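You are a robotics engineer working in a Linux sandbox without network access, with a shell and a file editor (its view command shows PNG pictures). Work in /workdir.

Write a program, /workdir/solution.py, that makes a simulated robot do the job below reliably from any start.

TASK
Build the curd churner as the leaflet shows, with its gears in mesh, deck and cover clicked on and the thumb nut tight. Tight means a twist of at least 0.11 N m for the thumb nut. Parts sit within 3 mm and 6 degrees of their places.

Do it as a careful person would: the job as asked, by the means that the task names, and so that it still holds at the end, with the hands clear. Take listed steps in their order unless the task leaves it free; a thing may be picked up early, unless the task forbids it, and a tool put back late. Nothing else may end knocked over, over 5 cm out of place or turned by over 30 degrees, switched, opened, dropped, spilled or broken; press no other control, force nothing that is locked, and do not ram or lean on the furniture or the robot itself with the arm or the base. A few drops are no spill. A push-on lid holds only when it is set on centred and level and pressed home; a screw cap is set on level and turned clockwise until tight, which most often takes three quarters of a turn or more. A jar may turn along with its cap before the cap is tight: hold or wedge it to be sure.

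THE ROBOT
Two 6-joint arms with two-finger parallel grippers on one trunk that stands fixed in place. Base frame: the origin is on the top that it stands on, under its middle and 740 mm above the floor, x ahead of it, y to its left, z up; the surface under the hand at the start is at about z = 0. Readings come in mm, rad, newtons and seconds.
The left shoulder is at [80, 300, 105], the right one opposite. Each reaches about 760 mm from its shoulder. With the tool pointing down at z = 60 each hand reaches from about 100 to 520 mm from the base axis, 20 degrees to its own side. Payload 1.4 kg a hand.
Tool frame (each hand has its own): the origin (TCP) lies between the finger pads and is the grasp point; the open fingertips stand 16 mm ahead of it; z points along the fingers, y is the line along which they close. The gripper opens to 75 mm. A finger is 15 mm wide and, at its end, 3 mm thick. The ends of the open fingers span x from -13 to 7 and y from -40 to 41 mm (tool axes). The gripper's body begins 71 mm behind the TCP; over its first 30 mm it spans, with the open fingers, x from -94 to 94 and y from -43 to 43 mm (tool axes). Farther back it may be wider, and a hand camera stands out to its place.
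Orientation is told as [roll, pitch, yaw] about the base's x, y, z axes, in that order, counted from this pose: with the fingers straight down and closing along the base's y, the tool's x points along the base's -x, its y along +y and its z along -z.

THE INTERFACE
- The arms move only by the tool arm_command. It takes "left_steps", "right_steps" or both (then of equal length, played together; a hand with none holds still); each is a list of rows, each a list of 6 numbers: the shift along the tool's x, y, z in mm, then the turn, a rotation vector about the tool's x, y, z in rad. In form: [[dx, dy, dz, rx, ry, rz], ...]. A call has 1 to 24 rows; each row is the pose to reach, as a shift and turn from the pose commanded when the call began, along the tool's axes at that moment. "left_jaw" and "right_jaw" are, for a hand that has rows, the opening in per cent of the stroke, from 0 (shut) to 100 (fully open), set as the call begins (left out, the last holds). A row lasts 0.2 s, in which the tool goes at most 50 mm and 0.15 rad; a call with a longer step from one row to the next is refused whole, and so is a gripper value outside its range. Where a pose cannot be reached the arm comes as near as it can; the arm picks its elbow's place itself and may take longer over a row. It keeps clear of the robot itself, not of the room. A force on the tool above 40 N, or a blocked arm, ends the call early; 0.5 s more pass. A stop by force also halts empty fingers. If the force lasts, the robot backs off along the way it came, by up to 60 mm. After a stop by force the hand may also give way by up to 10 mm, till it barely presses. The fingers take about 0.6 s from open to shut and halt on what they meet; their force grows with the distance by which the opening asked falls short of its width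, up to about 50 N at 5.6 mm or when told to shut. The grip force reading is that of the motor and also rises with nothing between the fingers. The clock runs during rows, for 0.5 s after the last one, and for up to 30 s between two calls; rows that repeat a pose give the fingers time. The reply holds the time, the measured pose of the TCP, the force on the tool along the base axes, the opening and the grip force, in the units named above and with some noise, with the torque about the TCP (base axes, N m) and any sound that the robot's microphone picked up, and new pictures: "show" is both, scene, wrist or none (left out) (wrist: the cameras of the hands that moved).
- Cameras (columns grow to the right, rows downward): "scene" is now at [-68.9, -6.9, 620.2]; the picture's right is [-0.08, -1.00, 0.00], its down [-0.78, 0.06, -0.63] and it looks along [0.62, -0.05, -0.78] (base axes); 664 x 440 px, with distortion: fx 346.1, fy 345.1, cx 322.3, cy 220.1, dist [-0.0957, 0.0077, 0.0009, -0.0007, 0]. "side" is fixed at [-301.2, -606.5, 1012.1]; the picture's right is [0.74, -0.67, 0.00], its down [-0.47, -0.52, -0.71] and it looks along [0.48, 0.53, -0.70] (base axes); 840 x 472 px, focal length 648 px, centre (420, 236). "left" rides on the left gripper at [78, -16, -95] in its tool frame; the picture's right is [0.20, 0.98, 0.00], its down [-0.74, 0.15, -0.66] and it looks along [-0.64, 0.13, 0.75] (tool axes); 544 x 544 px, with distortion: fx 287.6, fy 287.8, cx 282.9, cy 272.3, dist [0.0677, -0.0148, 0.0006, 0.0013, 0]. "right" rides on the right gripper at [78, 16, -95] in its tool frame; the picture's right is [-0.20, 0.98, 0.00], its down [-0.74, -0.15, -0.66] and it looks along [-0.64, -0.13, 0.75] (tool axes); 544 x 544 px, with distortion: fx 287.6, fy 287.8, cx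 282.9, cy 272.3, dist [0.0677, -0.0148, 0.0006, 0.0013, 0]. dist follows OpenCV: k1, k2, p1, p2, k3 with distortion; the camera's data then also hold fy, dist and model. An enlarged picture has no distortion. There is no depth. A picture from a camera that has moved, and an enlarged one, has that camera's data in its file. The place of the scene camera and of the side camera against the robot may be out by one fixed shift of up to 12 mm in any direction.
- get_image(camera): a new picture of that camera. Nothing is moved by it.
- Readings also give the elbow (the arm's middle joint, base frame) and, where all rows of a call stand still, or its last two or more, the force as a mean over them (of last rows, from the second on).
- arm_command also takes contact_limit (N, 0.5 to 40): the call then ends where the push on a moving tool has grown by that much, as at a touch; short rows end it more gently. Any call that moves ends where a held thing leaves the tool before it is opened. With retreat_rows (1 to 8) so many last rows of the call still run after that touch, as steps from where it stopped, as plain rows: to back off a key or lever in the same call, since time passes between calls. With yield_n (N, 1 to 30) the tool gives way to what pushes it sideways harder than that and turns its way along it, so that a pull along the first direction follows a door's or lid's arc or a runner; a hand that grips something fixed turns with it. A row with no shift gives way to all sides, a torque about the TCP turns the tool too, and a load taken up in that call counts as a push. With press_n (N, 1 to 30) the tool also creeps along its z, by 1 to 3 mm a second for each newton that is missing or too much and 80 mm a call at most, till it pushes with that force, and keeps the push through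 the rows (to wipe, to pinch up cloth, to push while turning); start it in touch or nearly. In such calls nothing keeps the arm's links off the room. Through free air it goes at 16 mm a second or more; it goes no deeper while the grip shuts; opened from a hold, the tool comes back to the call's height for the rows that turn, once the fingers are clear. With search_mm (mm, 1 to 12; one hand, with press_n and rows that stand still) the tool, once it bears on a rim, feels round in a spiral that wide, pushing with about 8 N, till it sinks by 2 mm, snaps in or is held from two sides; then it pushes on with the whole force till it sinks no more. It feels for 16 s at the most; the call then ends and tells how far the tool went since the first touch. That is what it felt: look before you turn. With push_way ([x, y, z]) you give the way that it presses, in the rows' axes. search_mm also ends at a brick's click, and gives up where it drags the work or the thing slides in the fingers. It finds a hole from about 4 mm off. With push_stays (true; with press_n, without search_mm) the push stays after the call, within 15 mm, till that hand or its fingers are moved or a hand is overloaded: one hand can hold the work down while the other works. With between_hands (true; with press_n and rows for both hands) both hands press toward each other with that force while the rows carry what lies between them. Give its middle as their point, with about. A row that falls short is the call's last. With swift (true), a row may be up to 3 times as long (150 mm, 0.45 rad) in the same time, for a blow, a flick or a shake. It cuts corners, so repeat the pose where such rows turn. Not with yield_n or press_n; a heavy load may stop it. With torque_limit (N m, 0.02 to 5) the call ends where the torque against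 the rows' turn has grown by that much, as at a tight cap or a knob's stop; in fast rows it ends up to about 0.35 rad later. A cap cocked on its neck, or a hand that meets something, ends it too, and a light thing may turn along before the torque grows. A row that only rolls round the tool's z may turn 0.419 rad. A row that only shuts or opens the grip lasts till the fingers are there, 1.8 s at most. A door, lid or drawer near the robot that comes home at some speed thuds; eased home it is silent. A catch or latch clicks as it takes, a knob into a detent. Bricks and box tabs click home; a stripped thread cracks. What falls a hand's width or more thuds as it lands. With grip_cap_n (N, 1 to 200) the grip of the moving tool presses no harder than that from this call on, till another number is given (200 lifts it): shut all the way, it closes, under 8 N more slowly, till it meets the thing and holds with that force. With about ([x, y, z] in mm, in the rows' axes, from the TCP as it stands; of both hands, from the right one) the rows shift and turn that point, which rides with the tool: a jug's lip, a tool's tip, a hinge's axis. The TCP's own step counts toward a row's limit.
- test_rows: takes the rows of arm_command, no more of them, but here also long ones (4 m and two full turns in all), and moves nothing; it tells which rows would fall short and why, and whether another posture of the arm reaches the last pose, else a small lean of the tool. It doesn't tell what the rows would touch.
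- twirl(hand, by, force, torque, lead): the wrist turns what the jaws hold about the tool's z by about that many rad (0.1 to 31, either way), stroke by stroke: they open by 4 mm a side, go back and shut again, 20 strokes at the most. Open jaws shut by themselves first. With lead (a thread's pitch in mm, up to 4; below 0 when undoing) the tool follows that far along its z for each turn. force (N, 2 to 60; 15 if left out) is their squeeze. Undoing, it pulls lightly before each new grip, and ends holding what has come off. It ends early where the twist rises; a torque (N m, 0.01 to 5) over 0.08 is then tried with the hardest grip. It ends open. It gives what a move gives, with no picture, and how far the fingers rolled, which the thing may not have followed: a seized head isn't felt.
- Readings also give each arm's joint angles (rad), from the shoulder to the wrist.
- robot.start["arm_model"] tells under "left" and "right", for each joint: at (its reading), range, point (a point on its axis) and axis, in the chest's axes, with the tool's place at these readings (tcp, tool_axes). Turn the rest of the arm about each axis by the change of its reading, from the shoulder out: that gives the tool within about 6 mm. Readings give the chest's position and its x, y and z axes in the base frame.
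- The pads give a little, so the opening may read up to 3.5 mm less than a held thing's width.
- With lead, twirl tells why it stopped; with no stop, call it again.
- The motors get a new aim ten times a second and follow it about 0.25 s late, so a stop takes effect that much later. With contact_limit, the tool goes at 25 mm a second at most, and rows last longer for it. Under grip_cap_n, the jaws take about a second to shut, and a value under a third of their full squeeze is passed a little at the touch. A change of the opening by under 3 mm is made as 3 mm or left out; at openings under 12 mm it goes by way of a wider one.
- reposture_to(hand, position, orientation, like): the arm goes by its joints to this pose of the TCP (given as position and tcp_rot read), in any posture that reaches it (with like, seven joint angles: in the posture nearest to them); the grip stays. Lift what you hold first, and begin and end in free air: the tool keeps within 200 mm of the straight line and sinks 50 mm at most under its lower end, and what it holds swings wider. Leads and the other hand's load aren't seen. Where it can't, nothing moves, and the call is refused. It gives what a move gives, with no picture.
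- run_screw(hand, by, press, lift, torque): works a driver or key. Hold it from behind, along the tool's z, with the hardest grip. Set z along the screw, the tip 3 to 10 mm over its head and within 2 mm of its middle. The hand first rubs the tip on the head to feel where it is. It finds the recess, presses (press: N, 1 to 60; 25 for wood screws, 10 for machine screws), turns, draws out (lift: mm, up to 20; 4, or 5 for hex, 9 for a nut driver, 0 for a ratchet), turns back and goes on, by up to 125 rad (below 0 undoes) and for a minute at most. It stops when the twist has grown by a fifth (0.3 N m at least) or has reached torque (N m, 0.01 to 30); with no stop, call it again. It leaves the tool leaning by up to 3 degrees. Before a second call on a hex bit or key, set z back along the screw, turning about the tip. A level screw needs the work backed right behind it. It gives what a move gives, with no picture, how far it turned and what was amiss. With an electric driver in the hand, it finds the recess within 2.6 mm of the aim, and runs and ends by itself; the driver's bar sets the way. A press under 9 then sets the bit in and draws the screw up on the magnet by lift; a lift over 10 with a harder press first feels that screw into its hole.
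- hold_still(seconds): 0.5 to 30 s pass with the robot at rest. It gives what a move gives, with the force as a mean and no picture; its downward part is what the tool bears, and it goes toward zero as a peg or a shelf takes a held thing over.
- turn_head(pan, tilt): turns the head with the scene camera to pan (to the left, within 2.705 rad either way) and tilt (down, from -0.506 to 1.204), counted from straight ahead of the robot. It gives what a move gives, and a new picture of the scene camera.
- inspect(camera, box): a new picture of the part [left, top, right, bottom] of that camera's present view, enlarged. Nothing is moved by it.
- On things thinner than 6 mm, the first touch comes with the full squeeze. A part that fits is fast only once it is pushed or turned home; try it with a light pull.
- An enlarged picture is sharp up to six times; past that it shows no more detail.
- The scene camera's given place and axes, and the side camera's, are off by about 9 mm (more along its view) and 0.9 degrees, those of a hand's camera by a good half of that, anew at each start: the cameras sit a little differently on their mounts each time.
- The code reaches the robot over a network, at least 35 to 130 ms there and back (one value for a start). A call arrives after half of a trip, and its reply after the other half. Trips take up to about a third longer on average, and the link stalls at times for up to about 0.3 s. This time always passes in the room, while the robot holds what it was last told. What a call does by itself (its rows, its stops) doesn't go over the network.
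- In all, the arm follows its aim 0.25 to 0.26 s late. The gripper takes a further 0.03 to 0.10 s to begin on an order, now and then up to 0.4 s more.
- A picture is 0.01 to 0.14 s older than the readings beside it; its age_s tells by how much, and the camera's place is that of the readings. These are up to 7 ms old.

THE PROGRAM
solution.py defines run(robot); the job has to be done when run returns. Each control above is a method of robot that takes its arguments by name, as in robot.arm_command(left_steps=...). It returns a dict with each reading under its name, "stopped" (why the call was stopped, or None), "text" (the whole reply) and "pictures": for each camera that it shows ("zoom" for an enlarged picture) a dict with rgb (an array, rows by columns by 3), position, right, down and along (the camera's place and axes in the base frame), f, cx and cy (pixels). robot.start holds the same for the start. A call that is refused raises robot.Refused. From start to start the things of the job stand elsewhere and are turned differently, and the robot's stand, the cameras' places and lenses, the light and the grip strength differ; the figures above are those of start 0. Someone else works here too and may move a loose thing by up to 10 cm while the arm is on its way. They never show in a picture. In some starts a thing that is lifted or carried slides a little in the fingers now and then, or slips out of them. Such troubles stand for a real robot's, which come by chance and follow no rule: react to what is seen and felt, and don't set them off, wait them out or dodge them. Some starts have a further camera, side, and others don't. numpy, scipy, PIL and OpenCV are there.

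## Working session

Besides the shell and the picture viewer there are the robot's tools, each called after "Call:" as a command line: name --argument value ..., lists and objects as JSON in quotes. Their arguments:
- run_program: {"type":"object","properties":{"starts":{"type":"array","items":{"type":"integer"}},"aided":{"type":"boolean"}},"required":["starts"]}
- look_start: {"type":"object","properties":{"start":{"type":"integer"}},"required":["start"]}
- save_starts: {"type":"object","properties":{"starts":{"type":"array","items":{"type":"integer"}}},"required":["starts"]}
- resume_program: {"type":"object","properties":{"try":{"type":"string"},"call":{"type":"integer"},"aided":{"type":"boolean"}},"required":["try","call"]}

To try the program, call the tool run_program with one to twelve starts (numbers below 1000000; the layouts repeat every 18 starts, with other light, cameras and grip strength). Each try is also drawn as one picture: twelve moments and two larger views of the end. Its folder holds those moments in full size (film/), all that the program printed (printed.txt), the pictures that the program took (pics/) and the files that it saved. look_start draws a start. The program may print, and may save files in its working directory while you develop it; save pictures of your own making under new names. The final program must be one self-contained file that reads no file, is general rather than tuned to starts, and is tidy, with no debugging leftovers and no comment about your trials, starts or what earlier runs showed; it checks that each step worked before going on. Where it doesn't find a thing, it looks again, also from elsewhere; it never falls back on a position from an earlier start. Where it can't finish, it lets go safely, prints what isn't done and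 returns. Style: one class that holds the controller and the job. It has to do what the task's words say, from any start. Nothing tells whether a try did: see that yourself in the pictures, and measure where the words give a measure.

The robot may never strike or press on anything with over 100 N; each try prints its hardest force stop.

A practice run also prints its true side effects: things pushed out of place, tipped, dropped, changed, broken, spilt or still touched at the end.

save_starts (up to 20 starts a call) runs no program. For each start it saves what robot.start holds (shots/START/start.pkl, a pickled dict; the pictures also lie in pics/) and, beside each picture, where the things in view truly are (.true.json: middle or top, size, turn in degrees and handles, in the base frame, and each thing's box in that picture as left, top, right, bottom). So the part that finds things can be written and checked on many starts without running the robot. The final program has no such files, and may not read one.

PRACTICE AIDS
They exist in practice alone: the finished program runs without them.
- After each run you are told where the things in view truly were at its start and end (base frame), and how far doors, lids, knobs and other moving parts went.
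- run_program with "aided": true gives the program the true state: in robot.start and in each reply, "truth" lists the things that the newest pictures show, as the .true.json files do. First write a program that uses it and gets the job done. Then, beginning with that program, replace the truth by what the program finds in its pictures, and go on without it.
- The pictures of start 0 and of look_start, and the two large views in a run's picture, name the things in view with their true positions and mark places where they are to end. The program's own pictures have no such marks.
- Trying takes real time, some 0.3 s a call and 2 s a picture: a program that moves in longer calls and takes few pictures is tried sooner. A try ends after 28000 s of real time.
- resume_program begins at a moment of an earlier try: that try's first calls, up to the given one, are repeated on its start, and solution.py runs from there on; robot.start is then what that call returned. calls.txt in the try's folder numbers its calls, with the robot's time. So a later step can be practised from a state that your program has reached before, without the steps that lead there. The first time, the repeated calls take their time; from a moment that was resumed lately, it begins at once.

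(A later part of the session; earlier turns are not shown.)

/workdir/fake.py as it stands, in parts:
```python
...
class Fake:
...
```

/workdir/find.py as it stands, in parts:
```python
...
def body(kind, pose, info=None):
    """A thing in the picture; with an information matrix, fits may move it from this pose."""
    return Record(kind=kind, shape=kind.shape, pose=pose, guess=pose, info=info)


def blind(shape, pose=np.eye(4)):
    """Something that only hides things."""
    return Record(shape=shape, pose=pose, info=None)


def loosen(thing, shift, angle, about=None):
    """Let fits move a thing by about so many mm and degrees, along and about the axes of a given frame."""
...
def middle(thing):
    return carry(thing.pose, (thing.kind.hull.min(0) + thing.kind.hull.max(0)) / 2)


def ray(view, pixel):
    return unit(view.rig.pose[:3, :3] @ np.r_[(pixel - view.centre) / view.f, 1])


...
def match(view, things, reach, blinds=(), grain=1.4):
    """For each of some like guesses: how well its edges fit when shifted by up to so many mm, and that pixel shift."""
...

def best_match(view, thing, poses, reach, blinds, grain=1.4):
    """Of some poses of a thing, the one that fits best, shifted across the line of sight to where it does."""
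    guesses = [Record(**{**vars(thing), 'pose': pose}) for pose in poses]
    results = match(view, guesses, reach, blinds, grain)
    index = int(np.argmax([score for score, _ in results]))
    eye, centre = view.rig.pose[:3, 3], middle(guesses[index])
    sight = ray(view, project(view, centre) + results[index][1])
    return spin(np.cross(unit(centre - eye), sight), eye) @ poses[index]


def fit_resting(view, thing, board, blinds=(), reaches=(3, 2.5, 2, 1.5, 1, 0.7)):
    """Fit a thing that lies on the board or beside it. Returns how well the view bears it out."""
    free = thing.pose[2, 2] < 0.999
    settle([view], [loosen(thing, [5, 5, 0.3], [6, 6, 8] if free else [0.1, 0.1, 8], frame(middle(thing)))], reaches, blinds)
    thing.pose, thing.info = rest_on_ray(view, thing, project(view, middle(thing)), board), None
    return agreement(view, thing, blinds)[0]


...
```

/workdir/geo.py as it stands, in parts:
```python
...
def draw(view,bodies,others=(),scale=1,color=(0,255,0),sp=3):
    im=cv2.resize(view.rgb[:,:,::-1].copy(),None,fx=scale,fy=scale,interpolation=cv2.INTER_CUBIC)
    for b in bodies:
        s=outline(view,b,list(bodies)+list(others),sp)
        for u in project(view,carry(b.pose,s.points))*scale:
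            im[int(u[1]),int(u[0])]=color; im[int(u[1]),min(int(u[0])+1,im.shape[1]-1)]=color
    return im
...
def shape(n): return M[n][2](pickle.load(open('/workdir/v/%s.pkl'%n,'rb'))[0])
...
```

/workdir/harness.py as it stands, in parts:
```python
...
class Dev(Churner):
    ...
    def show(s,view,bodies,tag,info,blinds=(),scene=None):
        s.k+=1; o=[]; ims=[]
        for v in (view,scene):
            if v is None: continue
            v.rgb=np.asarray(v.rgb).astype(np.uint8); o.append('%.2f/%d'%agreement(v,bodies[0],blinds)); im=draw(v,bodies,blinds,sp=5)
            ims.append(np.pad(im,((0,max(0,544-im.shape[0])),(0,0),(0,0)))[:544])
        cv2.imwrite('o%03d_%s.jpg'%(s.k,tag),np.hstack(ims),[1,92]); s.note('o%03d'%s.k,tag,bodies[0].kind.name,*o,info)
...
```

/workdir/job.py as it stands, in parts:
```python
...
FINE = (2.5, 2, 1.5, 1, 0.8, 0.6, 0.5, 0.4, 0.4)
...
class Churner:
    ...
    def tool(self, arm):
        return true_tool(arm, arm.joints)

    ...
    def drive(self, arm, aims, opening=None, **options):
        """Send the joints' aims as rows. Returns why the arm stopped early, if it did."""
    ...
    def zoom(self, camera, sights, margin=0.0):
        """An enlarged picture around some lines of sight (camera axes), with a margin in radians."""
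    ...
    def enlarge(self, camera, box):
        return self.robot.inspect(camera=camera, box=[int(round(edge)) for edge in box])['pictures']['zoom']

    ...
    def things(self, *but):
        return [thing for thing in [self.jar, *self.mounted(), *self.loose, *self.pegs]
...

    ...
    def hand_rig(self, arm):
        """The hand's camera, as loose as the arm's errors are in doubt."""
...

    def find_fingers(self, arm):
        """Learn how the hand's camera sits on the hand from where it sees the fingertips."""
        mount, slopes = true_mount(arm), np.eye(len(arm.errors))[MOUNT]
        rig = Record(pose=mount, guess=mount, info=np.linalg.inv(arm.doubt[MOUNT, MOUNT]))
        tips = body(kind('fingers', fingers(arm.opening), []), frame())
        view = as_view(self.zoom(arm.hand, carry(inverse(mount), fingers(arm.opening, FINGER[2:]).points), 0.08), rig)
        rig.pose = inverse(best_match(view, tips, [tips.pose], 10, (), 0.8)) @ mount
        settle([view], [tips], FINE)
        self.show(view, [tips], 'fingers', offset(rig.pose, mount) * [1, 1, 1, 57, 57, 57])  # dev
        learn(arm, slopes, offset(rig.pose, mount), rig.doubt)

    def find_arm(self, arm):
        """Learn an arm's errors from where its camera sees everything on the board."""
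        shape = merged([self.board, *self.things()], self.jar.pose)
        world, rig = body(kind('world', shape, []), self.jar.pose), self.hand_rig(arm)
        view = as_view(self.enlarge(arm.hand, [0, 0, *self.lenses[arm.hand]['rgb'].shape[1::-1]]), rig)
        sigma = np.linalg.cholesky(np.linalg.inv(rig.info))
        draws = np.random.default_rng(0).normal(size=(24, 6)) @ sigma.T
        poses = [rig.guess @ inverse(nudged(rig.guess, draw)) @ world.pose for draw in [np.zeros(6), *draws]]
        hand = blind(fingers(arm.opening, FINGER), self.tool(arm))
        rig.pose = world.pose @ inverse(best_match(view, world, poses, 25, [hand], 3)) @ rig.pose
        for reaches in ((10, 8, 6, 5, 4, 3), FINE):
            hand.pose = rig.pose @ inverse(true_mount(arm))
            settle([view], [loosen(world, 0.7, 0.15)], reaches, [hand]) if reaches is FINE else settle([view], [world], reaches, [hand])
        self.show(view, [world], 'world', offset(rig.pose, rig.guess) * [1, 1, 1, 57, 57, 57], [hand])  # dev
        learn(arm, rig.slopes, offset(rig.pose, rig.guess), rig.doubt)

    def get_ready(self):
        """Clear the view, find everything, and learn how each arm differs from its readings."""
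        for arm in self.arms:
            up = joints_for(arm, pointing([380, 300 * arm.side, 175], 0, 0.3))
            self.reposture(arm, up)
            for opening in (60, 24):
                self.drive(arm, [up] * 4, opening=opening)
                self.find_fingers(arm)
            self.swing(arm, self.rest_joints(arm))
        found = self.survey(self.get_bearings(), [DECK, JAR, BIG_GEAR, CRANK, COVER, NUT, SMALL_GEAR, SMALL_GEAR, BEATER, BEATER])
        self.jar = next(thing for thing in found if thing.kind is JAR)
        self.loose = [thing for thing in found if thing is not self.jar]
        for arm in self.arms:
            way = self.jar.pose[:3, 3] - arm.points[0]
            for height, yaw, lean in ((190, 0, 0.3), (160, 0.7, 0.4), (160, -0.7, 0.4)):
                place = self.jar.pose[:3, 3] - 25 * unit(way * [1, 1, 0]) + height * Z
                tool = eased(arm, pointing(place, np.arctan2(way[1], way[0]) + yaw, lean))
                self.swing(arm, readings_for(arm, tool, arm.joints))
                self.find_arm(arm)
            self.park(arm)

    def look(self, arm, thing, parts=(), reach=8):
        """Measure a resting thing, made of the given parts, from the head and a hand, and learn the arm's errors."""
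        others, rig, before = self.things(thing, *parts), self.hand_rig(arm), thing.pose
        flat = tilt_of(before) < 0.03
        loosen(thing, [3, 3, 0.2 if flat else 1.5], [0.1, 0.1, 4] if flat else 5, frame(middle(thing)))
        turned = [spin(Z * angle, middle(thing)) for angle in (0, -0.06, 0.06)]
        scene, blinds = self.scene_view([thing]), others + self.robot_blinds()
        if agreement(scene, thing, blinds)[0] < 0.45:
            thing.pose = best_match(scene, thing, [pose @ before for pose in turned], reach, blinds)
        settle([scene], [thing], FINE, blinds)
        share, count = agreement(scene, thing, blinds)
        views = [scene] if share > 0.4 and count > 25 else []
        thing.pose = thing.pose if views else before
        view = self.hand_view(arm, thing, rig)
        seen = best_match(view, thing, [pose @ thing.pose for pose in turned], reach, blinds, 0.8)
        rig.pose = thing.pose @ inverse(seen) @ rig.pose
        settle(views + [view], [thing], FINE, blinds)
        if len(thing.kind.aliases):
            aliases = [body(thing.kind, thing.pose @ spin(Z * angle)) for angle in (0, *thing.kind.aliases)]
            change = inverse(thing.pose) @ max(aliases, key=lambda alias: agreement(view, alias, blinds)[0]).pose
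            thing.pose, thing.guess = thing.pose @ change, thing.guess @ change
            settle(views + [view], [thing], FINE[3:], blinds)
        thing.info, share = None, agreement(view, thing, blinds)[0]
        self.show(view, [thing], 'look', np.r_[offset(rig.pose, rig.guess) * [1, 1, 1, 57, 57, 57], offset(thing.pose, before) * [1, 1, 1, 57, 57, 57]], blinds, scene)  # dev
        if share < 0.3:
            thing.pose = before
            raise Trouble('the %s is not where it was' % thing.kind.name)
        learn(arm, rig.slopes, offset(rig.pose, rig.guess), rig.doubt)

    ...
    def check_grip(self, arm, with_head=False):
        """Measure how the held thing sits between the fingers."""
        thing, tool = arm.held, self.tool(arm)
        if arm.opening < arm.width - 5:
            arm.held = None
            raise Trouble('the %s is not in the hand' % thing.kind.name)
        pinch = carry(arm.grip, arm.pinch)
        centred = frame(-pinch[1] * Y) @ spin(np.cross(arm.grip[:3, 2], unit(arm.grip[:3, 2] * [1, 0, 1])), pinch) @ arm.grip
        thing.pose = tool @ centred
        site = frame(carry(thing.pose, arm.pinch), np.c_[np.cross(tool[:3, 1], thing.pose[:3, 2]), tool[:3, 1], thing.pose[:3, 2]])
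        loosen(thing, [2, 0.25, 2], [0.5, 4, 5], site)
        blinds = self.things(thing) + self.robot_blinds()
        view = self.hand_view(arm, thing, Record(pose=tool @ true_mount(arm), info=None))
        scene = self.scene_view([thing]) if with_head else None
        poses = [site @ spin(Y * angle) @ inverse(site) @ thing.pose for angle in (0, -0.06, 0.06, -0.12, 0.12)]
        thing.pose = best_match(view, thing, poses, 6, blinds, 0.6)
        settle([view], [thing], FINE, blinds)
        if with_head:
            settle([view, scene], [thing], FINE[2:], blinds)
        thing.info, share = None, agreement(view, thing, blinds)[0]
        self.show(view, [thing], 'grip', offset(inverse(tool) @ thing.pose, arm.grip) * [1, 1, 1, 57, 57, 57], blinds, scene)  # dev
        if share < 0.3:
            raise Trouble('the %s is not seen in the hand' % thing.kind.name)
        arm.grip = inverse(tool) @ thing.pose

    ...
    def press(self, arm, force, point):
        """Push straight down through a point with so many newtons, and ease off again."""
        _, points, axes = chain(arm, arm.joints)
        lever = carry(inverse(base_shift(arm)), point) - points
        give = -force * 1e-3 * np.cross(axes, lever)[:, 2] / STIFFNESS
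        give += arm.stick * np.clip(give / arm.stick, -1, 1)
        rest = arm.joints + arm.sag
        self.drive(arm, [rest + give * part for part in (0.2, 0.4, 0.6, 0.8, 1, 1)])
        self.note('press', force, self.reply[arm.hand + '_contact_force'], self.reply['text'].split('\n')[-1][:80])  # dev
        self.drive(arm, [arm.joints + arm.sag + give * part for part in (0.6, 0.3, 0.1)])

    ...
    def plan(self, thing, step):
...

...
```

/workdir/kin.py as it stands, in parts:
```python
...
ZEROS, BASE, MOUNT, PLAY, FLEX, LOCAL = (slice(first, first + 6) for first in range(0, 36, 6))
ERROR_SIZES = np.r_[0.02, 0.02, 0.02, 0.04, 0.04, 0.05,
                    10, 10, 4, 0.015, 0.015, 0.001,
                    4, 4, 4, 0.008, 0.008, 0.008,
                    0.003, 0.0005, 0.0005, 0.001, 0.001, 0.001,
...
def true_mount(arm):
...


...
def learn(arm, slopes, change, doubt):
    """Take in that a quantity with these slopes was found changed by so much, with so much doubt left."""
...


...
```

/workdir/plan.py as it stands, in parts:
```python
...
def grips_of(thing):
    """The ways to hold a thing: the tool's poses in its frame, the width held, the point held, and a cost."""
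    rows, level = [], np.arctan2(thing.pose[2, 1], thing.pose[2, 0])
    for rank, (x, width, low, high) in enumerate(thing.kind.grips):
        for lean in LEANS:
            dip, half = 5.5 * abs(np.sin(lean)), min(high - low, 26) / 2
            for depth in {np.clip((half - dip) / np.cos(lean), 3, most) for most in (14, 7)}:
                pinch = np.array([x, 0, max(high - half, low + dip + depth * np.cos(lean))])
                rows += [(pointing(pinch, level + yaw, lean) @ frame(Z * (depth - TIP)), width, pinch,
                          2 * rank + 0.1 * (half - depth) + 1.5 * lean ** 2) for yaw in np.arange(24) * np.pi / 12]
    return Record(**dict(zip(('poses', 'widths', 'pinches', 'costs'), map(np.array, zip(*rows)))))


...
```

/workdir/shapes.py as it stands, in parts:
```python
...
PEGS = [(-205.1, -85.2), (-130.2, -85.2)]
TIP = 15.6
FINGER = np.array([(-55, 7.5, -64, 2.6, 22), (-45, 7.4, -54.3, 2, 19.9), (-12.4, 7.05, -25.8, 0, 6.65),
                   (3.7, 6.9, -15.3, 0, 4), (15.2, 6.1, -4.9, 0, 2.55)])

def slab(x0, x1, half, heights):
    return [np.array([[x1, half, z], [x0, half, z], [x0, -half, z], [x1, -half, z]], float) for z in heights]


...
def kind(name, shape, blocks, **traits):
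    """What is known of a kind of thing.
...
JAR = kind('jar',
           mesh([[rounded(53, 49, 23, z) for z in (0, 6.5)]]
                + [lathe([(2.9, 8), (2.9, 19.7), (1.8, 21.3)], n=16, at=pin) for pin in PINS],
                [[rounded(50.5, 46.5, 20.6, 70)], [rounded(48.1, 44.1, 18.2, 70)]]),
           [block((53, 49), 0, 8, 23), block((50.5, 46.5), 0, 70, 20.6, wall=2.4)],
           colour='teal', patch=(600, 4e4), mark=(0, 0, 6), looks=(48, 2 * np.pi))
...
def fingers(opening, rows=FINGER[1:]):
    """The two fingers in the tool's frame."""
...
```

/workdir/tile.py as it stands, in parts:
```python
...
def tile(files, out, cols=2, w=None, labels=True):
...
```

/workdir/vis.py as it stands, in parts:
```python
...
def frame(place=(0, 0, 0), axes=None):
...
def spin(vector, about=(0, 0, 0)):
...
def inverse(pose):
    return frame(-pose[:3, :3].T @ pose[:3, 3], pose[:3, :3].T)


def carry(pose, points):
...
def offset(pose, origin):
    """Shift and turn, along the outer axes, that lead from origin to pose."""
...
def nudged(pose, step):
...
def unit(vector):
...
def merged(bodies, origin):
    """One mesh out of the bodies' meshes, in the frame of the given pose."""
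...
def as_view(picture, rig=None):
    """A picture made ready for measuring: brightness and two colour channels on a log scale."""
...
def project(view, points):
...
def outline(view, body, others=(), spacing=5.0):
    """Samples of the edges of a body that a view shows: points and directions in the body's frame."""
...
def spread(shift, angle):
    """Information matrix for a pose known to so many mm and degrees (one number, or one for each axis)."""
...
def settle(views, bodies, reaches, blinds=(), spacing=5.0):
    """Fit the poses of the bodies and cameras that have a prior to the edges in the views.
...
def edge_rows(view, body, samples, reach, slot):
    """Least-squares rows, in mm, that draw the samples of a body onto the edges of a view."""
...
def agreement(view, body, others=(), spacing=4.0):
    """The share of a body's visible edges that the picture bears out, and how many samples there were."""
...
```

```bash
cd /workdir && cat runs/012_start0/log.txt | cut -c1-200
```

```text
#3 t3 o001 fingers fingers 0.90/289 [3.8 -1.7 -2.6 0.0 0.0 -0.4]
#5 t4 o002 fingers fingers 0.55/388 [-0.4 0.5 -0.6 0.2 0.2 0.1]
#10 t16 o003 fingers fingers 0.88/299 [-5.0 0.7 -0.9 0.0 -0.5 0.1]
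#12 t18 o004 fingers fingers 0.55/388 [-0.3 -0.7 -0.6 -0.2 0.2 -0.2]
#27 t45 o005 world world 0.44/1359 [22.1 1.5 -2.5 -0.9 1.4 -5.7]
#29 t49 o006 world world 0.64/992 [-10.2 -1.0 -0.9 1.0 -2.3 -0.2]
#31 t53 o007 world world 0.76/1902 [-3.0 -0.7 2.8 0.9 -2.2 -0.3]
#38 t78 o008 world world 0.69/1301 [-2.6 -4.5 -0.1 1.3 0.6 -1.3]
#40 t82 o009 world world 0.73/1521 [-0.6 0.6 -0.3 0.5 -0.3 0.1]
#42 t87 o010 world world 0.62/976 [-0.0 -0.0 -0.7 -0.2 0.4 -0.0]
#45 t100 STEP beater left 2.76 15.00
#49 t111 o011 look beater 0.72/532 0.77/247 [0.6 -2.1 -3.7 0.7 -0.4 -0.1 -0.0 0.0 0.0 -0.1 0.1 0.0]
#53 t115 o012 look beater 0.72/526 0.80/158 [1.1 -0.0 0.0 -0.0 -0.3 0.0 0.0 0.0 0.0 -0.0 0.0 -0.0]
#57 t120 gripped 6.60 8.20
#59 t121 o013 grip beater 0.69/395 [-0.1 -0.4 -0.5 0.3 -0.2 -0.5]
#64 t128 o014 look churner 0.63/884 0.56/727 [-3.0 -0.6 0.5 -0.2 -0.4 -0.3 0.1 0.1 0.1 -0.0 0.0 -0.1]
#66 t128 o015 grip beater 0.59/401 0.66/154 [0.7 0.1 -1.4 -0.4 -0.4 -0.1]
#70 t132 o016 look churner 0.66/874 0.60/605 [0.1 0.1 1.8 0.1 -0.5 0.0 -0.0 -0.5 0.0 -0.1 -0.0 0.0]
#72 t132 o017 grip beater 0.52/402 0.61/139 [0.1 0.0 -0.2 -0.1 -0.1 0.1]
#77 t138 off [0.5 -0.6 15.5 0.2 0.0 -0.1]
#79 t138 o018 look churner 0.66/879 0.62/596 [0.3 0.2 0.3 0.0 -0.1 0.1 -0.1 -0.2 0.1 -0.0 -0.0 -0.0]
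#81 t138 o019 grip beater 0.48/407 0.69/136 [0.2 0.0 -0.3 -0.1 -0.0 -0.2]
#82 t140 off [0.2 0.0 15.8 0.3 0.1 0.1]
#83 t141 off [0.2 0.1 7.4 0.1 0.1 0.1]
#84 t143 off [-0.2 0.1 -0.0 0.1 -0.0 -0.2]
#85 t145 press 3 [-1.7 1.7 3.6] head pan, tilt: [0.08, 0.977]
#86 t146 off [-0.3 0.3 -0.5 0.1 0.1 -0.3]
#90 t150 o020 look churner 0.63/759 0.62/581 [0.4 -0.1 1.2 -0.2 -0.4 0.0 0.1 0.1 0.0 0.0 0.0 -0.1]
#90 t150 STEP beater left 2.36 15.00
#90 t150 Traceback (most recent call last):
  File "/workdir/harness.py", line 29, in go
    try: body(s)
         ~~~~^^^
  File "/workdir/harness.py", line 27, in <lambda>
    def go(robot,body=lambda s:s.build()):
                               ~~~~~~~^^
  File "/workdir/job.py", line 510, in build
    self.pick(plan)
    ~~~~~~~~~^^^^^^
  File "/workdir/job.py", line 433, in pick
    self.travel(arm, self.above(thing.pose @ plan.grip, thing), plan.width + 16)
    ~~~~~~~~~~~^^^^^^^^^^^^^^^^^^^^^^^^^^^^^^^^^^^^^^^^^^^^^^^^^^^^^^^^^^^^^^^^^
  File "/workdir/job.py", line 366, in travel
    self.glide(arm, tops[0], 12)
    ~~~~~~~~~~^^^^^^^^^^^^^^^^^^
  File "/workdir/job.py", line 118, in glide
    return self.follow(arm, path, **options)
           ~~~~~~~~~~~^^^^^^^^^^^^^^^^^^^^^^
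  File "/workdir/job.py", line 95, in follow
    stopped = self.drive(arm, aims, **options)
  File "/workdir/job.py", line 79, in drive
    options[arm.hand + '_steps'] = [[*step[:3, 3].tolist(), *rotvec(step).tolist()] for step in steps]
                                                             ~~~~~~^^^^^^
  File "/workdir/vis.py", line 14, in rotvec
    return Rotation.from_matrix(matrix[:3, :3]).as_rotvec()
           ~~~~~~~~~~~~~~~~~~~~^^^^^^^^^^^^^^^^
  File "scipy/spatial/transform/_rotation.pyx", line 1143, in scipy.spatial.transform._rotation.Rotation.from_matrix
ValueError: Non-positive determinant (left-handed or null coordinate frame) in rotation matrix 0: [[ 0. -0.  0.]
 [-0.  0. -0.]
 [ 0. -0.  0.]].
```

```bash
cd /workdir && python tile.py v/a.png 3 0 runs/012_start0/o00[12]_* runs/012_start0/o00[5678]_*
```

```text
(no output)
```

View /workdir/v/a.png

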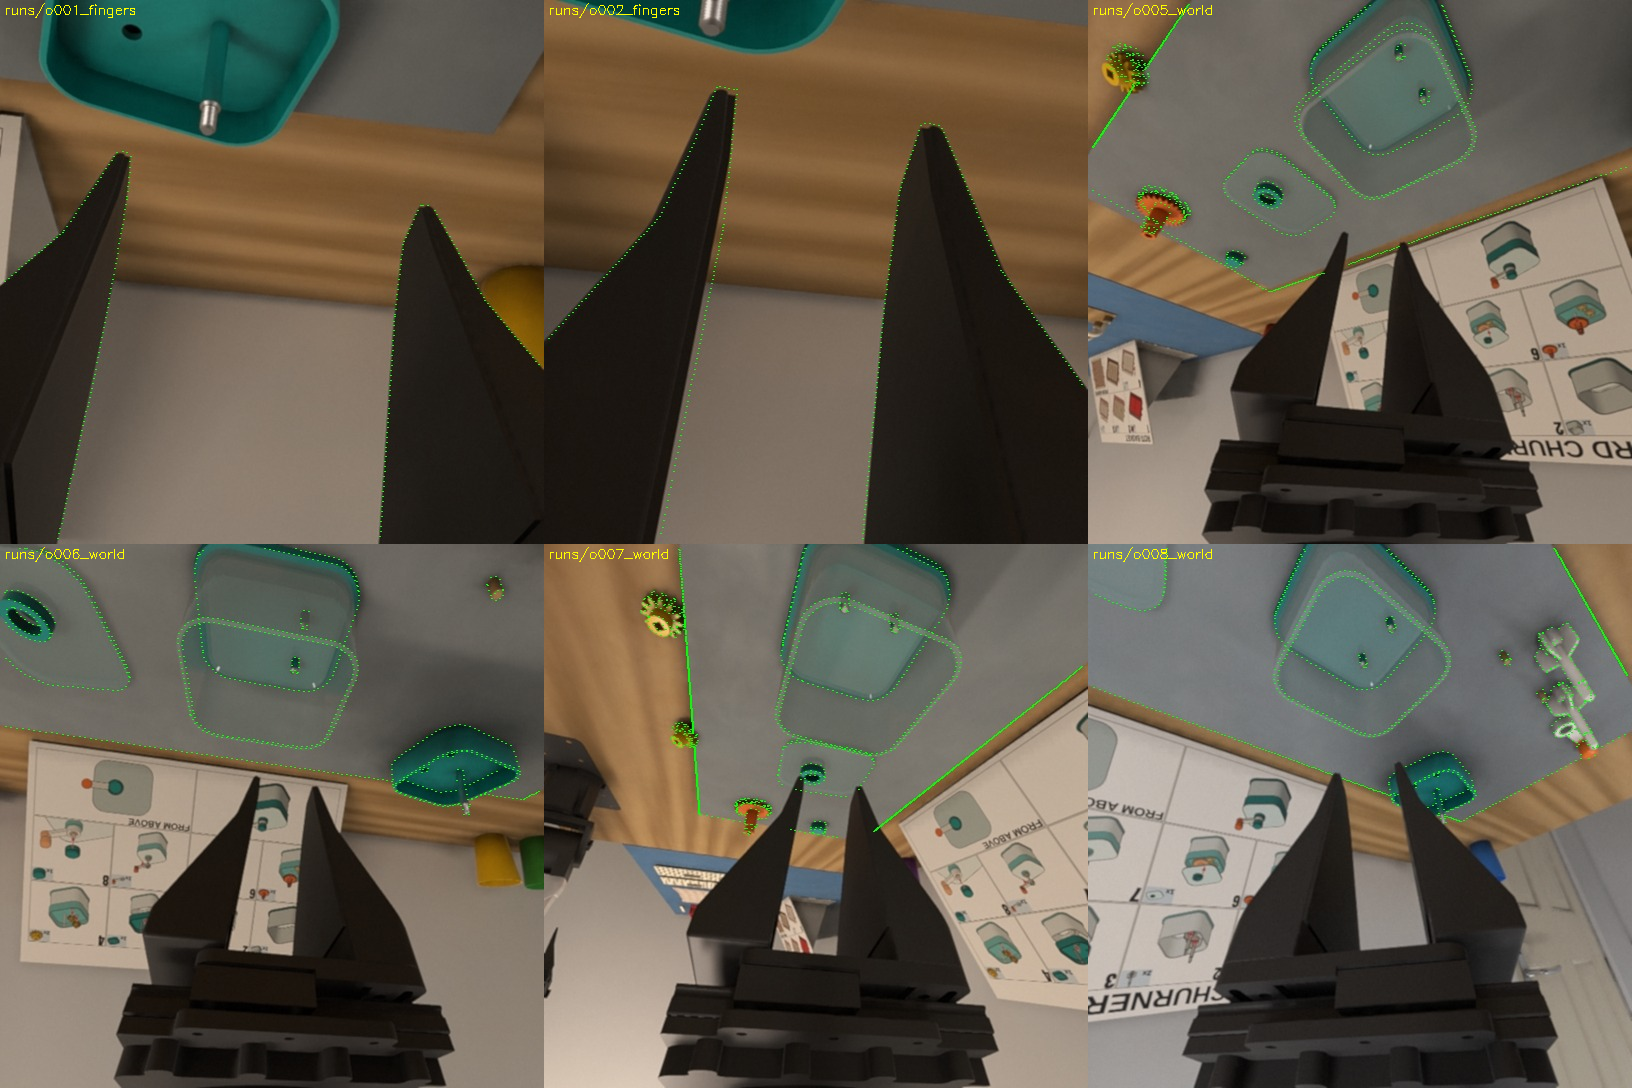

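```bash
cd /workdir && sed -i 's/    return frame(-pose\[:3, :3\].T @ pose\[:3, 3\], pose\[:3, :3\].T)/    return np.linalg.inv(pose)/' vis.py && cat > t5.py <<'E'
from job import *
from fake import *
np.set_printoptions(precision=1,suppress=True,linewidth=200)
for k in range(0,18,2):
    F=Fake(k); s=Churner(F)
    for a in s.arms:
        o=[]
        for tag in ('own75','own30'):
            d=F.own[a.hand,tag]; op=d['r'][a.hand+'_opening']; best=[]
            for e in np.arange(-2,3.1,.5):
                rig=Record(pose=a.mount,guess=a.mount,info=spread(4,.5)); v=as_view(d['p'],rig)
                tips=body(kind('f',fingers(op+e),[]),frame())
                rig.pose=inverse(best_match(v,tips,[tips.pose],10,(),.8))@a.mount
                settle([v],[tips],FINE); best.append((agreement(v,tips)[0],e,offset(rig.pose,a.mount)*[1,1,1,57,57,57]))
            b=max(best,key=lambda b:b[0]); o.append('op%.1f e%.1f %.2f (e0 %.2f) %s'%(op,b[1],b[0],best[4][0],b[2]))
        print(k,a.hand[0],*o)
E
python t5.py
```

```text
0 l op75.0 e2.5 0.80 (e0 0.75) [ 6.6  0.7 -8.4 -0.1 -0.5  0. ] op30.4 e-0.5 0.57 (e0 0.49) [-1.9  3.3 -0.1  0.   1.1  0.5]
0 r op75.0 e-2.0 0.85 (e0 0.85) [ 3.6  3.   4.5 -0.1 -0.6 -0.1] op30.0 e0.0 0.76 (e0 0.76) [ 2.3  3.2  4.   0.2  0.2 -0.1]
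2 l op75.1 e-1.5 0.76 (e0 0.47) [ 5.1 -0.2 -6.   0.1 -0.4 -0.6] op30.2 e-1.5 0.60 (e0 0.42) [-1.   0.5 -0.6  0.1  0.8 -0.8]
2 r op75.1 e2.0 0.81 (e0 0.75) [ 3.   3.4 -5.5  0.  -1.   0. ] op29.9 e1.0 0.64 (e0 0.53) [ 0.3  3.  -4.1  0.1 -0.1  0. ]
4 l op74.9 e-2.0 0.87 (e0 0.84) [ 4.1  1.6  6.1 -0.1 -0.2 -0.5] op29.5 e-0.5 0.73 (e0 0.73) [ 2.   2.1  6.3 -0.   0.7 -0.4]
4 r op74.9 e-1.5 0.83 (e0 0.80) [-0.4  1.   3.1 -0.2 -0.7  0.6] op30.2 e0.5 0.71 (e0 0.71) [-0.5  1.8  1.3  0.1 -0.1  0.8]
6 l op75.1 e3.0 0.77 (e0 0.77) [-3.2 -1.9 -4.9  0.3 -0.9  0.1] op30.2 e2.5 0.64 (e0 0.34) [-3.1 -3.1 -7.8 -0.  -0.2 -0.2]
6 r op75.1 e2.5 0.84 (e0 0.47) [-1.6 -2.   5.6  0.1 -0.7 -0.1] op30.4 e2.5 0.69 (e0 0.48) [-0.8 -1.   2.3  0.3  0.   0.2]
8 l op75.0 e-2.0 0.75 (e0 0.75) [-2.7 -2.2 -3.3  0.3 -0.6 -0.3] op30.2 e0.0 0.63 (e0 0.63) [-4.9 -3.7 -2.6 -0.4  0.1 -0.8]
8 r op75.0 e-2.0 0.85 (e0 0.83) [-2.7  0.8  3.2 -0.2 -0.3  0.1] op30.0 e0.5 0.69 (e0 0.60) [-2.7  1.9  1.2  0.2  0.3  0.3]
10 l op75.0 e1.0 0.80 (e0 0.76) [ 4.7 -0.6 -3.7 -0.4 -0.9 -0. ] op30.0 e1.0 0.64 (e0 0.62) [ 3.  -0.5 -4.1 -0.4  0.  -0. ]
10 r op75.0 e0.5 0.89 (e0 0.85) [ 9.5 -3.3  1.6 -0.3 -0.   0.4] op30.2 e0.0 0.80 (e0 0.80) [ 6.1 -3.7  4.1 -0.2  0.7  0.4]
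12 l op74.9 e2.5 0.81 (e0 0.78) [ 6.3  0.5 -7.2 -0.3 -0.7  0.1] op30.7 e0.0 0.64 (e0 0.64) [ 0.4  2.  -2.4 -0.2  0.5  0.3]
12 r op74.9 e2.0 0.84 (e0 0.54) [-3.2  7.1  8.7 -0.3 -1.4 -0.3] op30.4 e0.0 0.61 (e0 0.61) [-4.4  5.5  8.5 -0.4 -1.1 -1.3]
14 l op75.0 e-2.0 0.83 (e0 0.81) [-3.6  3.4  3.8  0.1 -0.5 -0.6] op30.3 e1.0 0.65 (e0 0.61) [-2.   2.8 -1.2  0.1  0.2 -0.7]
14 r op75.0 e0.0 0.81 (e0 0.81) [ 5.8 -5.5 -3.4  0.6 -0.5  0.1] op30.3 e1.0 0.66 (e0 0.64) [ 5.9 -5.7 -5.2  0.6  0.2 -0. ]
16 l op75.0 e-1.5 0.84 (e0 0.80) [ 5.3  5.8  1.6  0.2 -0.4 -0.4] op30.2 e0.5 0.69 (e0 0.67) [ 5.6  6.2 -0.4  0.2  0.2 -0.2]
16 r op75.0 e0.5 0.85 (e0 0.42) [-3.6 -2.2  7.9 -0.2 -1.   0.7] op30.0 e2.5 0.68 (e0 0.45) [-0.1 -0.6  1.5  0.1 -0.5  0.9]
```

```bash
cd /workdir && cat > t6.py <<'E'
from job import *
from fake import *
from geo import draw
from tile import tile
import pickle,sys
np.set_printoptions(precision=2,suppress=True,linewidth=200)
T=np.array([(-45, 7.4, -54.3, 2, 19.9),(-28,7.2,-39.4,1,13),(-12.4, 7.05, -25.8, 0, 6.65),(-4,7,-20.3,0,5.3),(3.7, 6.9, -15.3, 0, 4),(13.5,6.3,-6.4,0,2.8),(15.3, 5.5, -4.5, 0, 2.3)])
T0=T.copy(); D=[]
for k in range(18):
    F=Fake(k); s=Churner(F)
    for a in s.arms:
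        rig=Record(pose=a.mount,guess=a.mount,info=spread(4,.5)); vs=[(as_view(F.own[a.hand,t]['p'],rig),F.own[a.hand,t]['r'][a.hand+'_opening']) for t in('own75','own30')]
        v,op=vs[0]; tips=body(kind('f',fingers(75,T),[]),frame()); ray_=unit(TIP*Z-a.mount[:3,3]); best=[]
        for dd in (-12,-8,-4,0,4,8,12):
            rig.pose=a.mount; rig.pose=inverse(best_match(v,tips,[frame(ray_*dd)],12,(),.8))@a.mount
            settle([v],[tips],FINE); best.append((agreement(v,tips)[0],rig.pose))
        rig.pose=max(best,key=lambda b:b[0])[1]; D.append(Record(rig=rig,vs=vs,e=0.,k=k,h=a.hand))
n=T.size
def rows(d,v,op,reach,T,dV):
    b=body(kind('f',fingers(op,T),[]),frame()); sm=outline(v,b,(),4); sh=b.shape
    sl,g,w,sc=edge_rows(v,b,sm,reach,{id(b):slice(0,6),id(d.rig):slice(6,12)})
    A,B=sh.points[sh.edges[:,0]],sh.points[sh.edges[:,1]]; u=B-A
    t=(((sm.points[:,None]-A)*u).sum(2)/(u*u).sum(1)).clip(0,1); e=np.linalg.norm(A+t[...,None]*u-sm.points[:,None],axis=2).argmin(1); t=t[np.arange(len(e)),e][:,None]
    S=((dV[:,sh.edges[e,0]]*(1-t)+dV[:,sh.edges[e,1]]*t)*sl[:,:3]).sum(2).T
    return S,sl[:,6:],sl[:,1]*np.sign(sm.points[:,1])/2,g,w/(1+(g/(.7*sc))**2)**2*.2,sm
for it,reach in enumerate((1.5,1.2,1,1,.8,.8,.6,.6,.5,.5,.4,.4,.4,.4)):
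    P=fingers(30,T).points; dV=np.array([(fingers(30,T+.01*np.eye(n)[i].reshape(T.shape)).points-P)/.01 for i in range(n)])
    N=n+7*len(D); H=np.zeros((N,N)); G=np.zeros(N); R=[]
    pr=np.full(T.shape,1.); pr[:,0]=2; pr[-1,0]=.05; pr[-3:,3]=.03; pr[2:,1]=.3
    H[:n,:n]+=np.diag(pr.ravel()**-2)*30; G[:n]-=30*((T-T0)/pr**2).ravel()
    for i,d in enumerate(D):
        o=n+7*i; idx=np.r_[:n,o:o+7]; H[o:o+6,o:o+6]+=d.rig.info; G[o:o+6]-=d.rig.info@offset(d.rig.pose,d.rig.guess); H[o+6,o+6]+=1/.3**2; G[o+6]-=d.e/.3**2
        for j,(v,op) in enumerate(d.vs):
            S,C,E,g,w,sm=rows(d,v,75 if j==0 else op+d.e,reach,T,dV); Jm=np.c_[S,C,E*j]
            H[np.ix_(idx,idx)]+=(Jm.T*w)@Jm; G[idx]+=(Jm.T*w)@g; R+=list(np.abs(g))
    x=np.linalg.solve(H,G); T=T+x[:n].reshape(T.shape)
    for i,d in enumerate(D): d.rig.pose=nudged(d.rig.pose,x[n+7*i:n+7*i+6]); d.e+=x[n+7*i+6]
    if it%4==1: print(it,np.percentile(R,[50,75,90]))
print(T); O=np.array([offset(d.rig.pose,d.rig.guess)*[1,1,1,57,57,57] for d in D]); print(O[::2].mean(0),O[1::2].mean(0),O.std(0)); print(np.array([d.e for d in D])); print(np.array([d.vs[1][1]-30 for d in D]))
ag=np.array([[agreement(v,body(kind('f',fingers(75 if j==0 else op+d.e,T),[]),frame()))[0] for j,(v,op) in enumerate(d.vs)] for d in D]); print(ag.mean(0),ag.min(0))
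ims=[]
for d in D[:2]:
    for j,(v,op) in enumerate(d.vs):
        v.rgb=(255*(v.rgb/255.)**.6).astype(np.uint8); ims.append(draw(v,[body(kind('f',fingers(75 if j==0 else op+d.e,T),[]),frame())],sp=6))
tile(ims,'v/a.png',2,None)
E
time python t6.py
```

```text
1 [0.05 0.15 0.6 ]
5 [0.04 0.11 0.42]
9 [0.04 0.1  0.3 ]
13 [0.04 0.1  0.27]
[[-44.01   7.71 -54.97   2.34  20.16]
 [-25.97   7.36 -40.07   1.44  12.68]
 [-11.54   7.01 -26.93   0.51   6.99]
 [ -3.42   6.9  -20.33   0.09   5.71]
 [  3.27   6.84 -15.21  -0.01   4.48]
 [ 13.41   6.36  -6.18  -0.     2.95]
 [ 15.3    5.76  -4.35   0.01   2.64]]
[ 1.48  0.72 -1.06 -0.02 -0.52  0.06] [ 1.36 -0.04  1.81 -0.08 -0.55  0.01] [4.71 3.26 5.46 0.28 0.27 0.38]
[0.2  0.24 0.25 0.26 0.2  0.18 0.29 0.33 0.32 0.35 0.02 0.41 0.3  0.31 0.27 0.18 0.42 0.38 0.15 0.14 0.26 0.26 0.13 0.35 0.14 0.19 0.22 0.21 0.32 0.12 0.41 0.45 0.28 0.33 0.4  0.04]
[ 0.4  0.   0.5  0.4  0.2 -0.1 -0.2 -0.2 -0.5  0.2  0.4 -0.4  0.2  0.4  0.2 -0.1  0.2  0.   0.4  0.4  0.   0.2 -0.2  0.1  0.7  0.4  0.   0.4  0.3  0.3  0.4  0.4  0.2  0.  -0.6 -0.2]
[0.86 0.73] [0.78 0.64]
real	0m11.316s
user	0m11.200s
sys	0m0.555s
```

View /workdir/v/a.png

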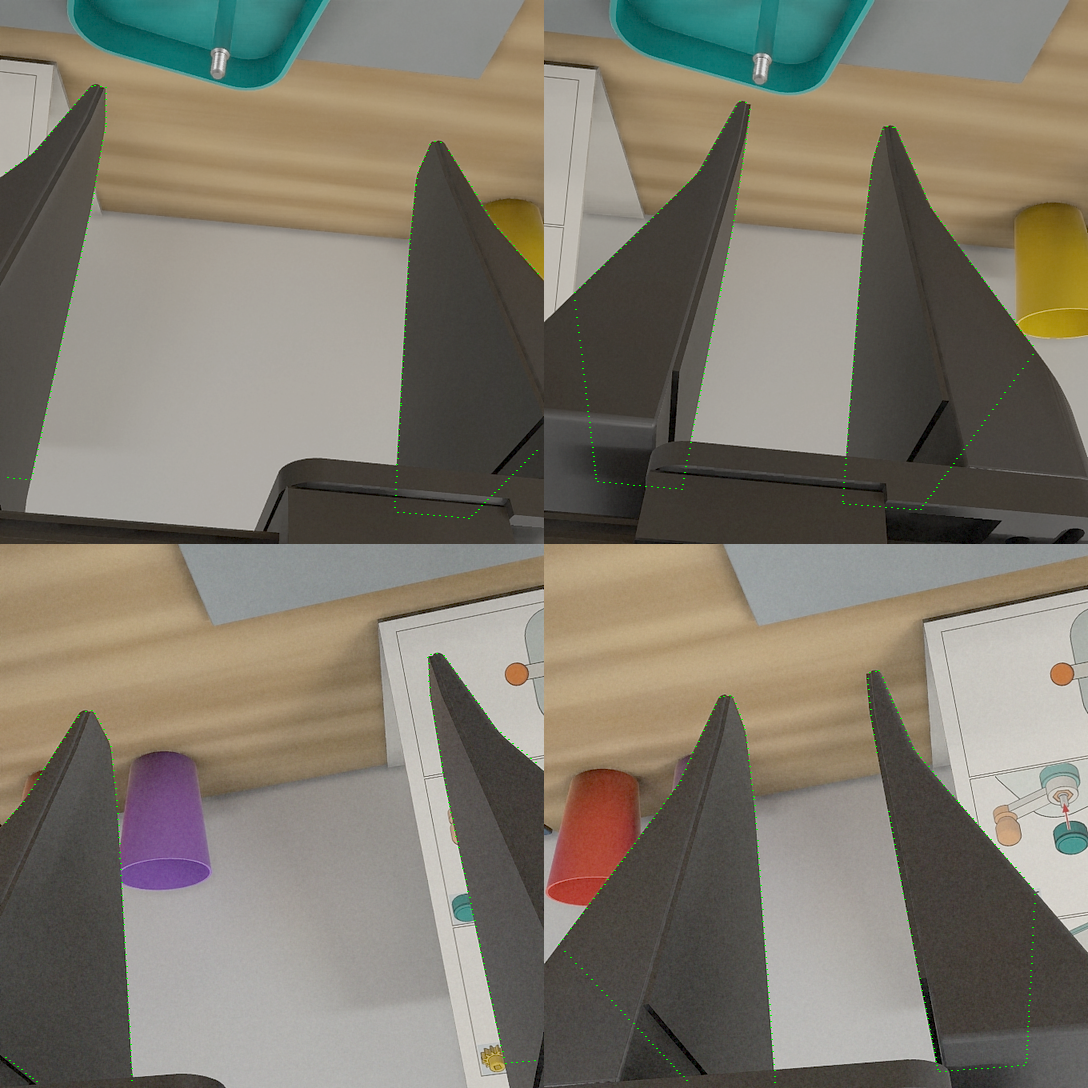

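```bash
cd /workdir && sed -i 's/pr\[2:,1\]=.3/pr[:,1:3]=6; pr[-2,1]=.3/; s/enumerate((1.5,1.2,1,1,.8,.8,.6,.6,.5,.5,.4,.4,.4,.4))/enumerate((1.5,1.2,1,1,.8,.8,.6,.6,.5,.5)+(.4,)*20)/; s/if it%4==1/if it%10==9/' t6.py && python t6.py | head -12
```

```text
9 [0.03 0.07 0.29]
19 [0.02 0.07 0.26]
29 [0.02 0.07 0.25]
[[-43.27   6.97 -56.29   2.52  20.14]
 [-27.03   6.9  -42.31   1.64  13.33]
 [-12.16   6.68 -28.87   0.73   7.3 ]
 [ -3.28   6.39 -20.99   0.18   5.89]
 [  3.64   6.44 -15.33  -0.     4.62]
 [ 13.87   6.32  -5.99  -0.     2.87]
 [ 15.3    6.04  -4.17   0.     2.41]]
[ 0.62  0.73 -1.4  -0.05 -0.12  0.1 ] [ 0.55 -0.04  1.49 -0.05 -0.17 -0.04] [4.69 3.29 5.48 0.28 0.27 0.38]
[ 0.11  0.14  0.17  0.17  0.12  0.07  0.2   0.25  0.24  0.26 -0.06  0.33  0.2   0.22  0.17  0.09  0.36  0.28  0.04  0.05  0.17  0.17  0.05  0.28  0.06  0.07  0.14  0.14  0.25  0.03  0.31  0.35  0.2
```

```bash
cd /workdir && python - <<'E'
s=open('shapes.py').read()
old=s[s.index("FINGER = "):s.index("def slab(")]
s=s.replace(old,'''FINGER = np.array([(-55, 7, -66, 3, 23), (-43.3, 6.97, -56.3, 2.52, 20.14), (-27, 6.9, -42.3, 1.64, 13.33),
                   (-12.2, 6.68, -28.9, 0.73, 7.3), (-3.3, 6.39, -21, 0.18, 5.89), (3.6, 6.44, -15.3, 0, 4.62),
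                   (13.9, 6.32, -6, 0, 2.87), (15.3, 6.04, -4.2, 0, 2.41)])


''')
s=s.replace("TIP = 15.6","TIP = 15.4")
open('shapes.py','w').write(s)
s=open('plan.py').read()
s=s.replace("min(high - low, 26) / 2","min(high - low, 22) / 2").replace("for most in (14, 7)","for most in (11, 6)")
open('plan.py','w').write(s)
s=open('find.py').read()
old=s[s.index("def best_match("):s.index("def fit_resting(")]
s=s.replace(old,'''def matches(view, thing, poses, reach, blinds, grain=1.4):
    """Some poses of a thing, each shifted across the line of sight to where it fits best; the best one first."""
    guesses, eye, shifted = [Record(**{**vars(thing), 'pose': pose}) for pose in poses], view.rig.pose[:3, 3], []
    for guess, (score, shift) in zip(guesses, match(view, guesses, reach, blinds, grain)):
        sight = ray(view, project(view, middle(guess)) + shift)
        shifted.append((score, spin(np.cross(unit(middle(guess) - eye), sight), eye) @ guess.pose))
    return [pose for _, pose in sorted(shifted, key=lambda entry: -entry[0])]


def place_camera(view, thing, seen, reaches, riders=()):
    """Fit a camera to a thing, from each of some poses that the thing seems to have. Returns the agreement.

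    The riders are blinds that move with the camera."""
    rig, start, fits = view.rig, view.rig.pose, []
    for pose in seen:
        rig.pose = thing.pose @ inverse(pose) @ start
        blinds = [blind(rider.shape, rig.pose @ inverse(start) @ rider.pose) for rider in riders]
        settle([view], [thing], reaches, blinds)
        fits.append((agreement(view, thing, blinds)[0], rig.pose, rig.doubt))
    share, rig.pose, rig.doubt = max(fits, key=lambda fit: fit[0])
    return share


''')
open('find.py','w').write(s)
s=open('job.py').read()
old=s[s.index("    def find_fingers("):s.index("    def get_ready(")]
s=s.replace(old,'''    def find_fingers(self, arm):
        """Learn how the hand's camera sits on the hand from where it sees the open fingers."""
        mount, slopes = true_mount(arm), np.eye(len(arm.errors))[MOUNT]
        rig = Record(pose=mount, guess=mount, info=np.linalg.inv(arm.doubt[MOUNT, MOUNT]))
        tips, sight = body(kind('fingers', fingers(75), []), frame()), unit(TIP * Z - mount[:3, 3])
        view = as_view(self.zoom(arm.hand, carry(inverse(mount), fingers(75, FINGER[3:]).points), 0.1), rig)
        seen = matches(view, tips, [frame(sight * depth) for depth in range(-16, 17, 4)], 16, (), 0.8)
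        share = place_camera(view, tips, seen[:5], FINE)
        self.show(view, [tips], 'fingers', offset(rig.pose, mount) * [1, 1, 1, 57, 57, 57])  # dev
        if share > 0.5:
            learn(arm, slopes, offset(rig.pose, mount), rig.doubt)
        return share > 0.5

    def find_arm(self, arm):
        """Learn an arm's errors from where its camera sees everything on the board."""
        world = body(kind('world', merged([self.board, *self.things()], self.jar.pose), []), self.jar.pose)
        world.kind.hull, rig = JAR.hull, self.hand_rig(arm)
        view = as_view(self.enlarge(arm.hand, [0, 0, *self.lenses[arm.hand]['rgb'].shape[1::-1]]), rig)
        sigma, hand = np.linalg.cholesky(np.linalg.inv(rig.info)), [blind(fingers(arm.opening, FINGER), self.tool(arm))]
        draws = np.random.default_rng(0).normal(size=(30, 6)) @ sigma.T
        poses = [rig.guess @ inverse(nudged(rig.guess, draw)) @ world.pose for draw in [np.zeros(6), *draws]]
        seen = matches(view, world, poses, 35, hand, 3)
        share = place_camera(view, world, seen[:5], (10, 8, 6, 5, 4, 3, *FINE[:6]), hand)
        hand = [blind(hand[0].shape, rig.pose @ inverse(true_mount(arm)))]
        settle([view], [loosen(world, 0.7, 0.15)], FINE[3:], hand)
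        self.show(view, [world], 'world', offset(rig.pose, rig.guess) * [1, 1, 1, 57, 57, 57], hand)  # dev
        if share > 0.55:
            learn(arm, rig.slopes, offset(rig.pose, rig.guess), rig.doubt)
        return share > 0.55

''')
s=s.replace('''            for opening in (60, 24):
                self.drive(arm, [up] * 4, opening=opening)
                self.find_fingers(arm)
''','''            self.drive(arm, [up] * 2, opening=75)
            self.find_fingers(arm)
''')
s=s.replace("- 25 * unit(way * [1, 1, 0]) + height * Z","- 60 * unit(way * [1, 1, 0]) + height * Z")
s=s.replace("for height, yaw, lean in ((190, 0, 0.3), (160, 0.7, 0.4), (160, -0.7, 0.4))","for height, yaw, lean in ((170, 0, 0.1), (140, 0.8, 0.2), (140, -0.8, 0.2))")
s=s.replace("best_match(scene, thing, [pose @ before for pose in turned], reach, blinds)","matches(scene, thing, [pose @ before for pose in turned], reach, blinds)[0]")
s=s.replace("best_match(view, thing, [pose @ thing.pose for pose in turned], reach, blinds, 0.8)","matches(view, thing, [pose @ thing.pose for pose in turned], reach, blinds, 0.8)[0]")
s=s.replace("best_match(view, thing, poses, 6, blinds, 0.6)","matches(view, thing, poses, 6, blinds, 0.6)[0]")
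s=s.replace("self.reply['text'].split('\\n')[-1][:80])","{k: v for k, v in self.reply.items() if not k.startswith(('left', 'right', 'chest', 'head', 'pict', 'text'))})")
open('job.py','w').write(s)
s=open('kin.py').read()
s=s.replace("4, 4, 4, 0.008, 0.008, 0.008","5, 5, 5, 0.006, 0.006, 0.006").replace("0.02, 0.02, 0.02, 0.04, 0.04, 0.05","0.02, 0.02, 0.02, 0.045, 0.045, 0.05")
open('kin.py','w').write(s)
E
python -c "import solution"
```

```text
(no output)
```

Call:
run_program --starts '[0]'

```text
start 0: the program ran to its end; ended at 435 s after 331 calls; force stops 0; side effects: ch cover is still touched; picture: runs/013_start0/film.png
truly, at the start (base frame, mm): churner beater middle [257.0, 190.0, 51.0], turned 103.0 degrees; small gear middle [216.0, -131.0, 14.0], turned -146.0 degrees; churner beater middle [276.0, 260.0, 51.0], turned 71.0 degrees; small gear middle [210.0, -4.0, 9.0], turned -151.0 degrees; big gear middle [308.0, -275.0, 32.0], turned -134.0 degrees; churner crank middle [295.0, 344.0, 24.0], turned 93.0 degrees; gear deck middle [464.0, 263.0, 43.0], turned 75.0 degrees; gear cover middle [378.0, -132.0, 18.0], turned -174.0 degrees; thumb nut middle [423.0, -295.0, 17.0], turned -177.0 degrees; churner jar middle [345.0, 40.0, 44.0], turned -90.0 degrees; churner work board middle [375.0, 40.0, 12.0], turned -90.0 degrees; purple stock tumbler middle [680.0, -425.0, 45.0], turned 90.0 degrees; blue stock tumbler middle [585.0, 575.0, 45.0], turned 90.0 degrees; churner leaflet middle [652.0, -38.0, 133.0], turned -90.0 degrees; red stock tumbler middle [675.0, -510.0, 45.0], turned 90.0 degrees; yellow stock tumbler middle [685.0, 505.0, 45.0], turned 90.0 degrees
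truly, at the end (base frame, mm): churner beater middle [363.0, 60.0, 58.0], turned 47.0 degrees; small gear middle [327.0, 61.0, 93.0], turned -77.0 degrees; churner beater middle [327.0, 61.0, 58.0], turned 13.0 degrees; small gear middle [363.0, 60.0, 93.0], turned -133.0 degrees; big gear middle [345.0, 27.0, 107.0], turned -90.0 degrees; churner crank middle [295.0, 344.0, 24.0], turned 93.0 degrees; gear deck middle [345.0, 40.0, 108.0], turned -90.0 degrees; gear cover middle [347.0, 41.0, 124.0], turned -90.0 degrees; thumb nut middle [423.0, -295.0, 17.0], turned -177.0 degrees; churner jar middle [345.0, 40.0, 44.0], turned -90.0 degrees; churner work board middle [375.0, 40.0, 12.0], turned -90.0 degrees; churner leaflet middle [652.0, -38.0, 133.0], turned -90.0 degrees
    ~~~~^^^
  File "/workdir/harness.py", line 27, in <lambda>
    def go(robot,body=lambda s:s.build()):
                               ~~~~~~~^^
  File "/workdir/job.py", line 513, in build
    self.insert(plan.arm, step)
    ~~~~~~~~~~~^^^^^^^^^^^^^^^^
  File "/workdir/job.py", line 502, in insert
    raise Trouble('the %s does not go in' % step.kind.name)
job.Trouble: the cover does not go in

calls 331 real 420
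```

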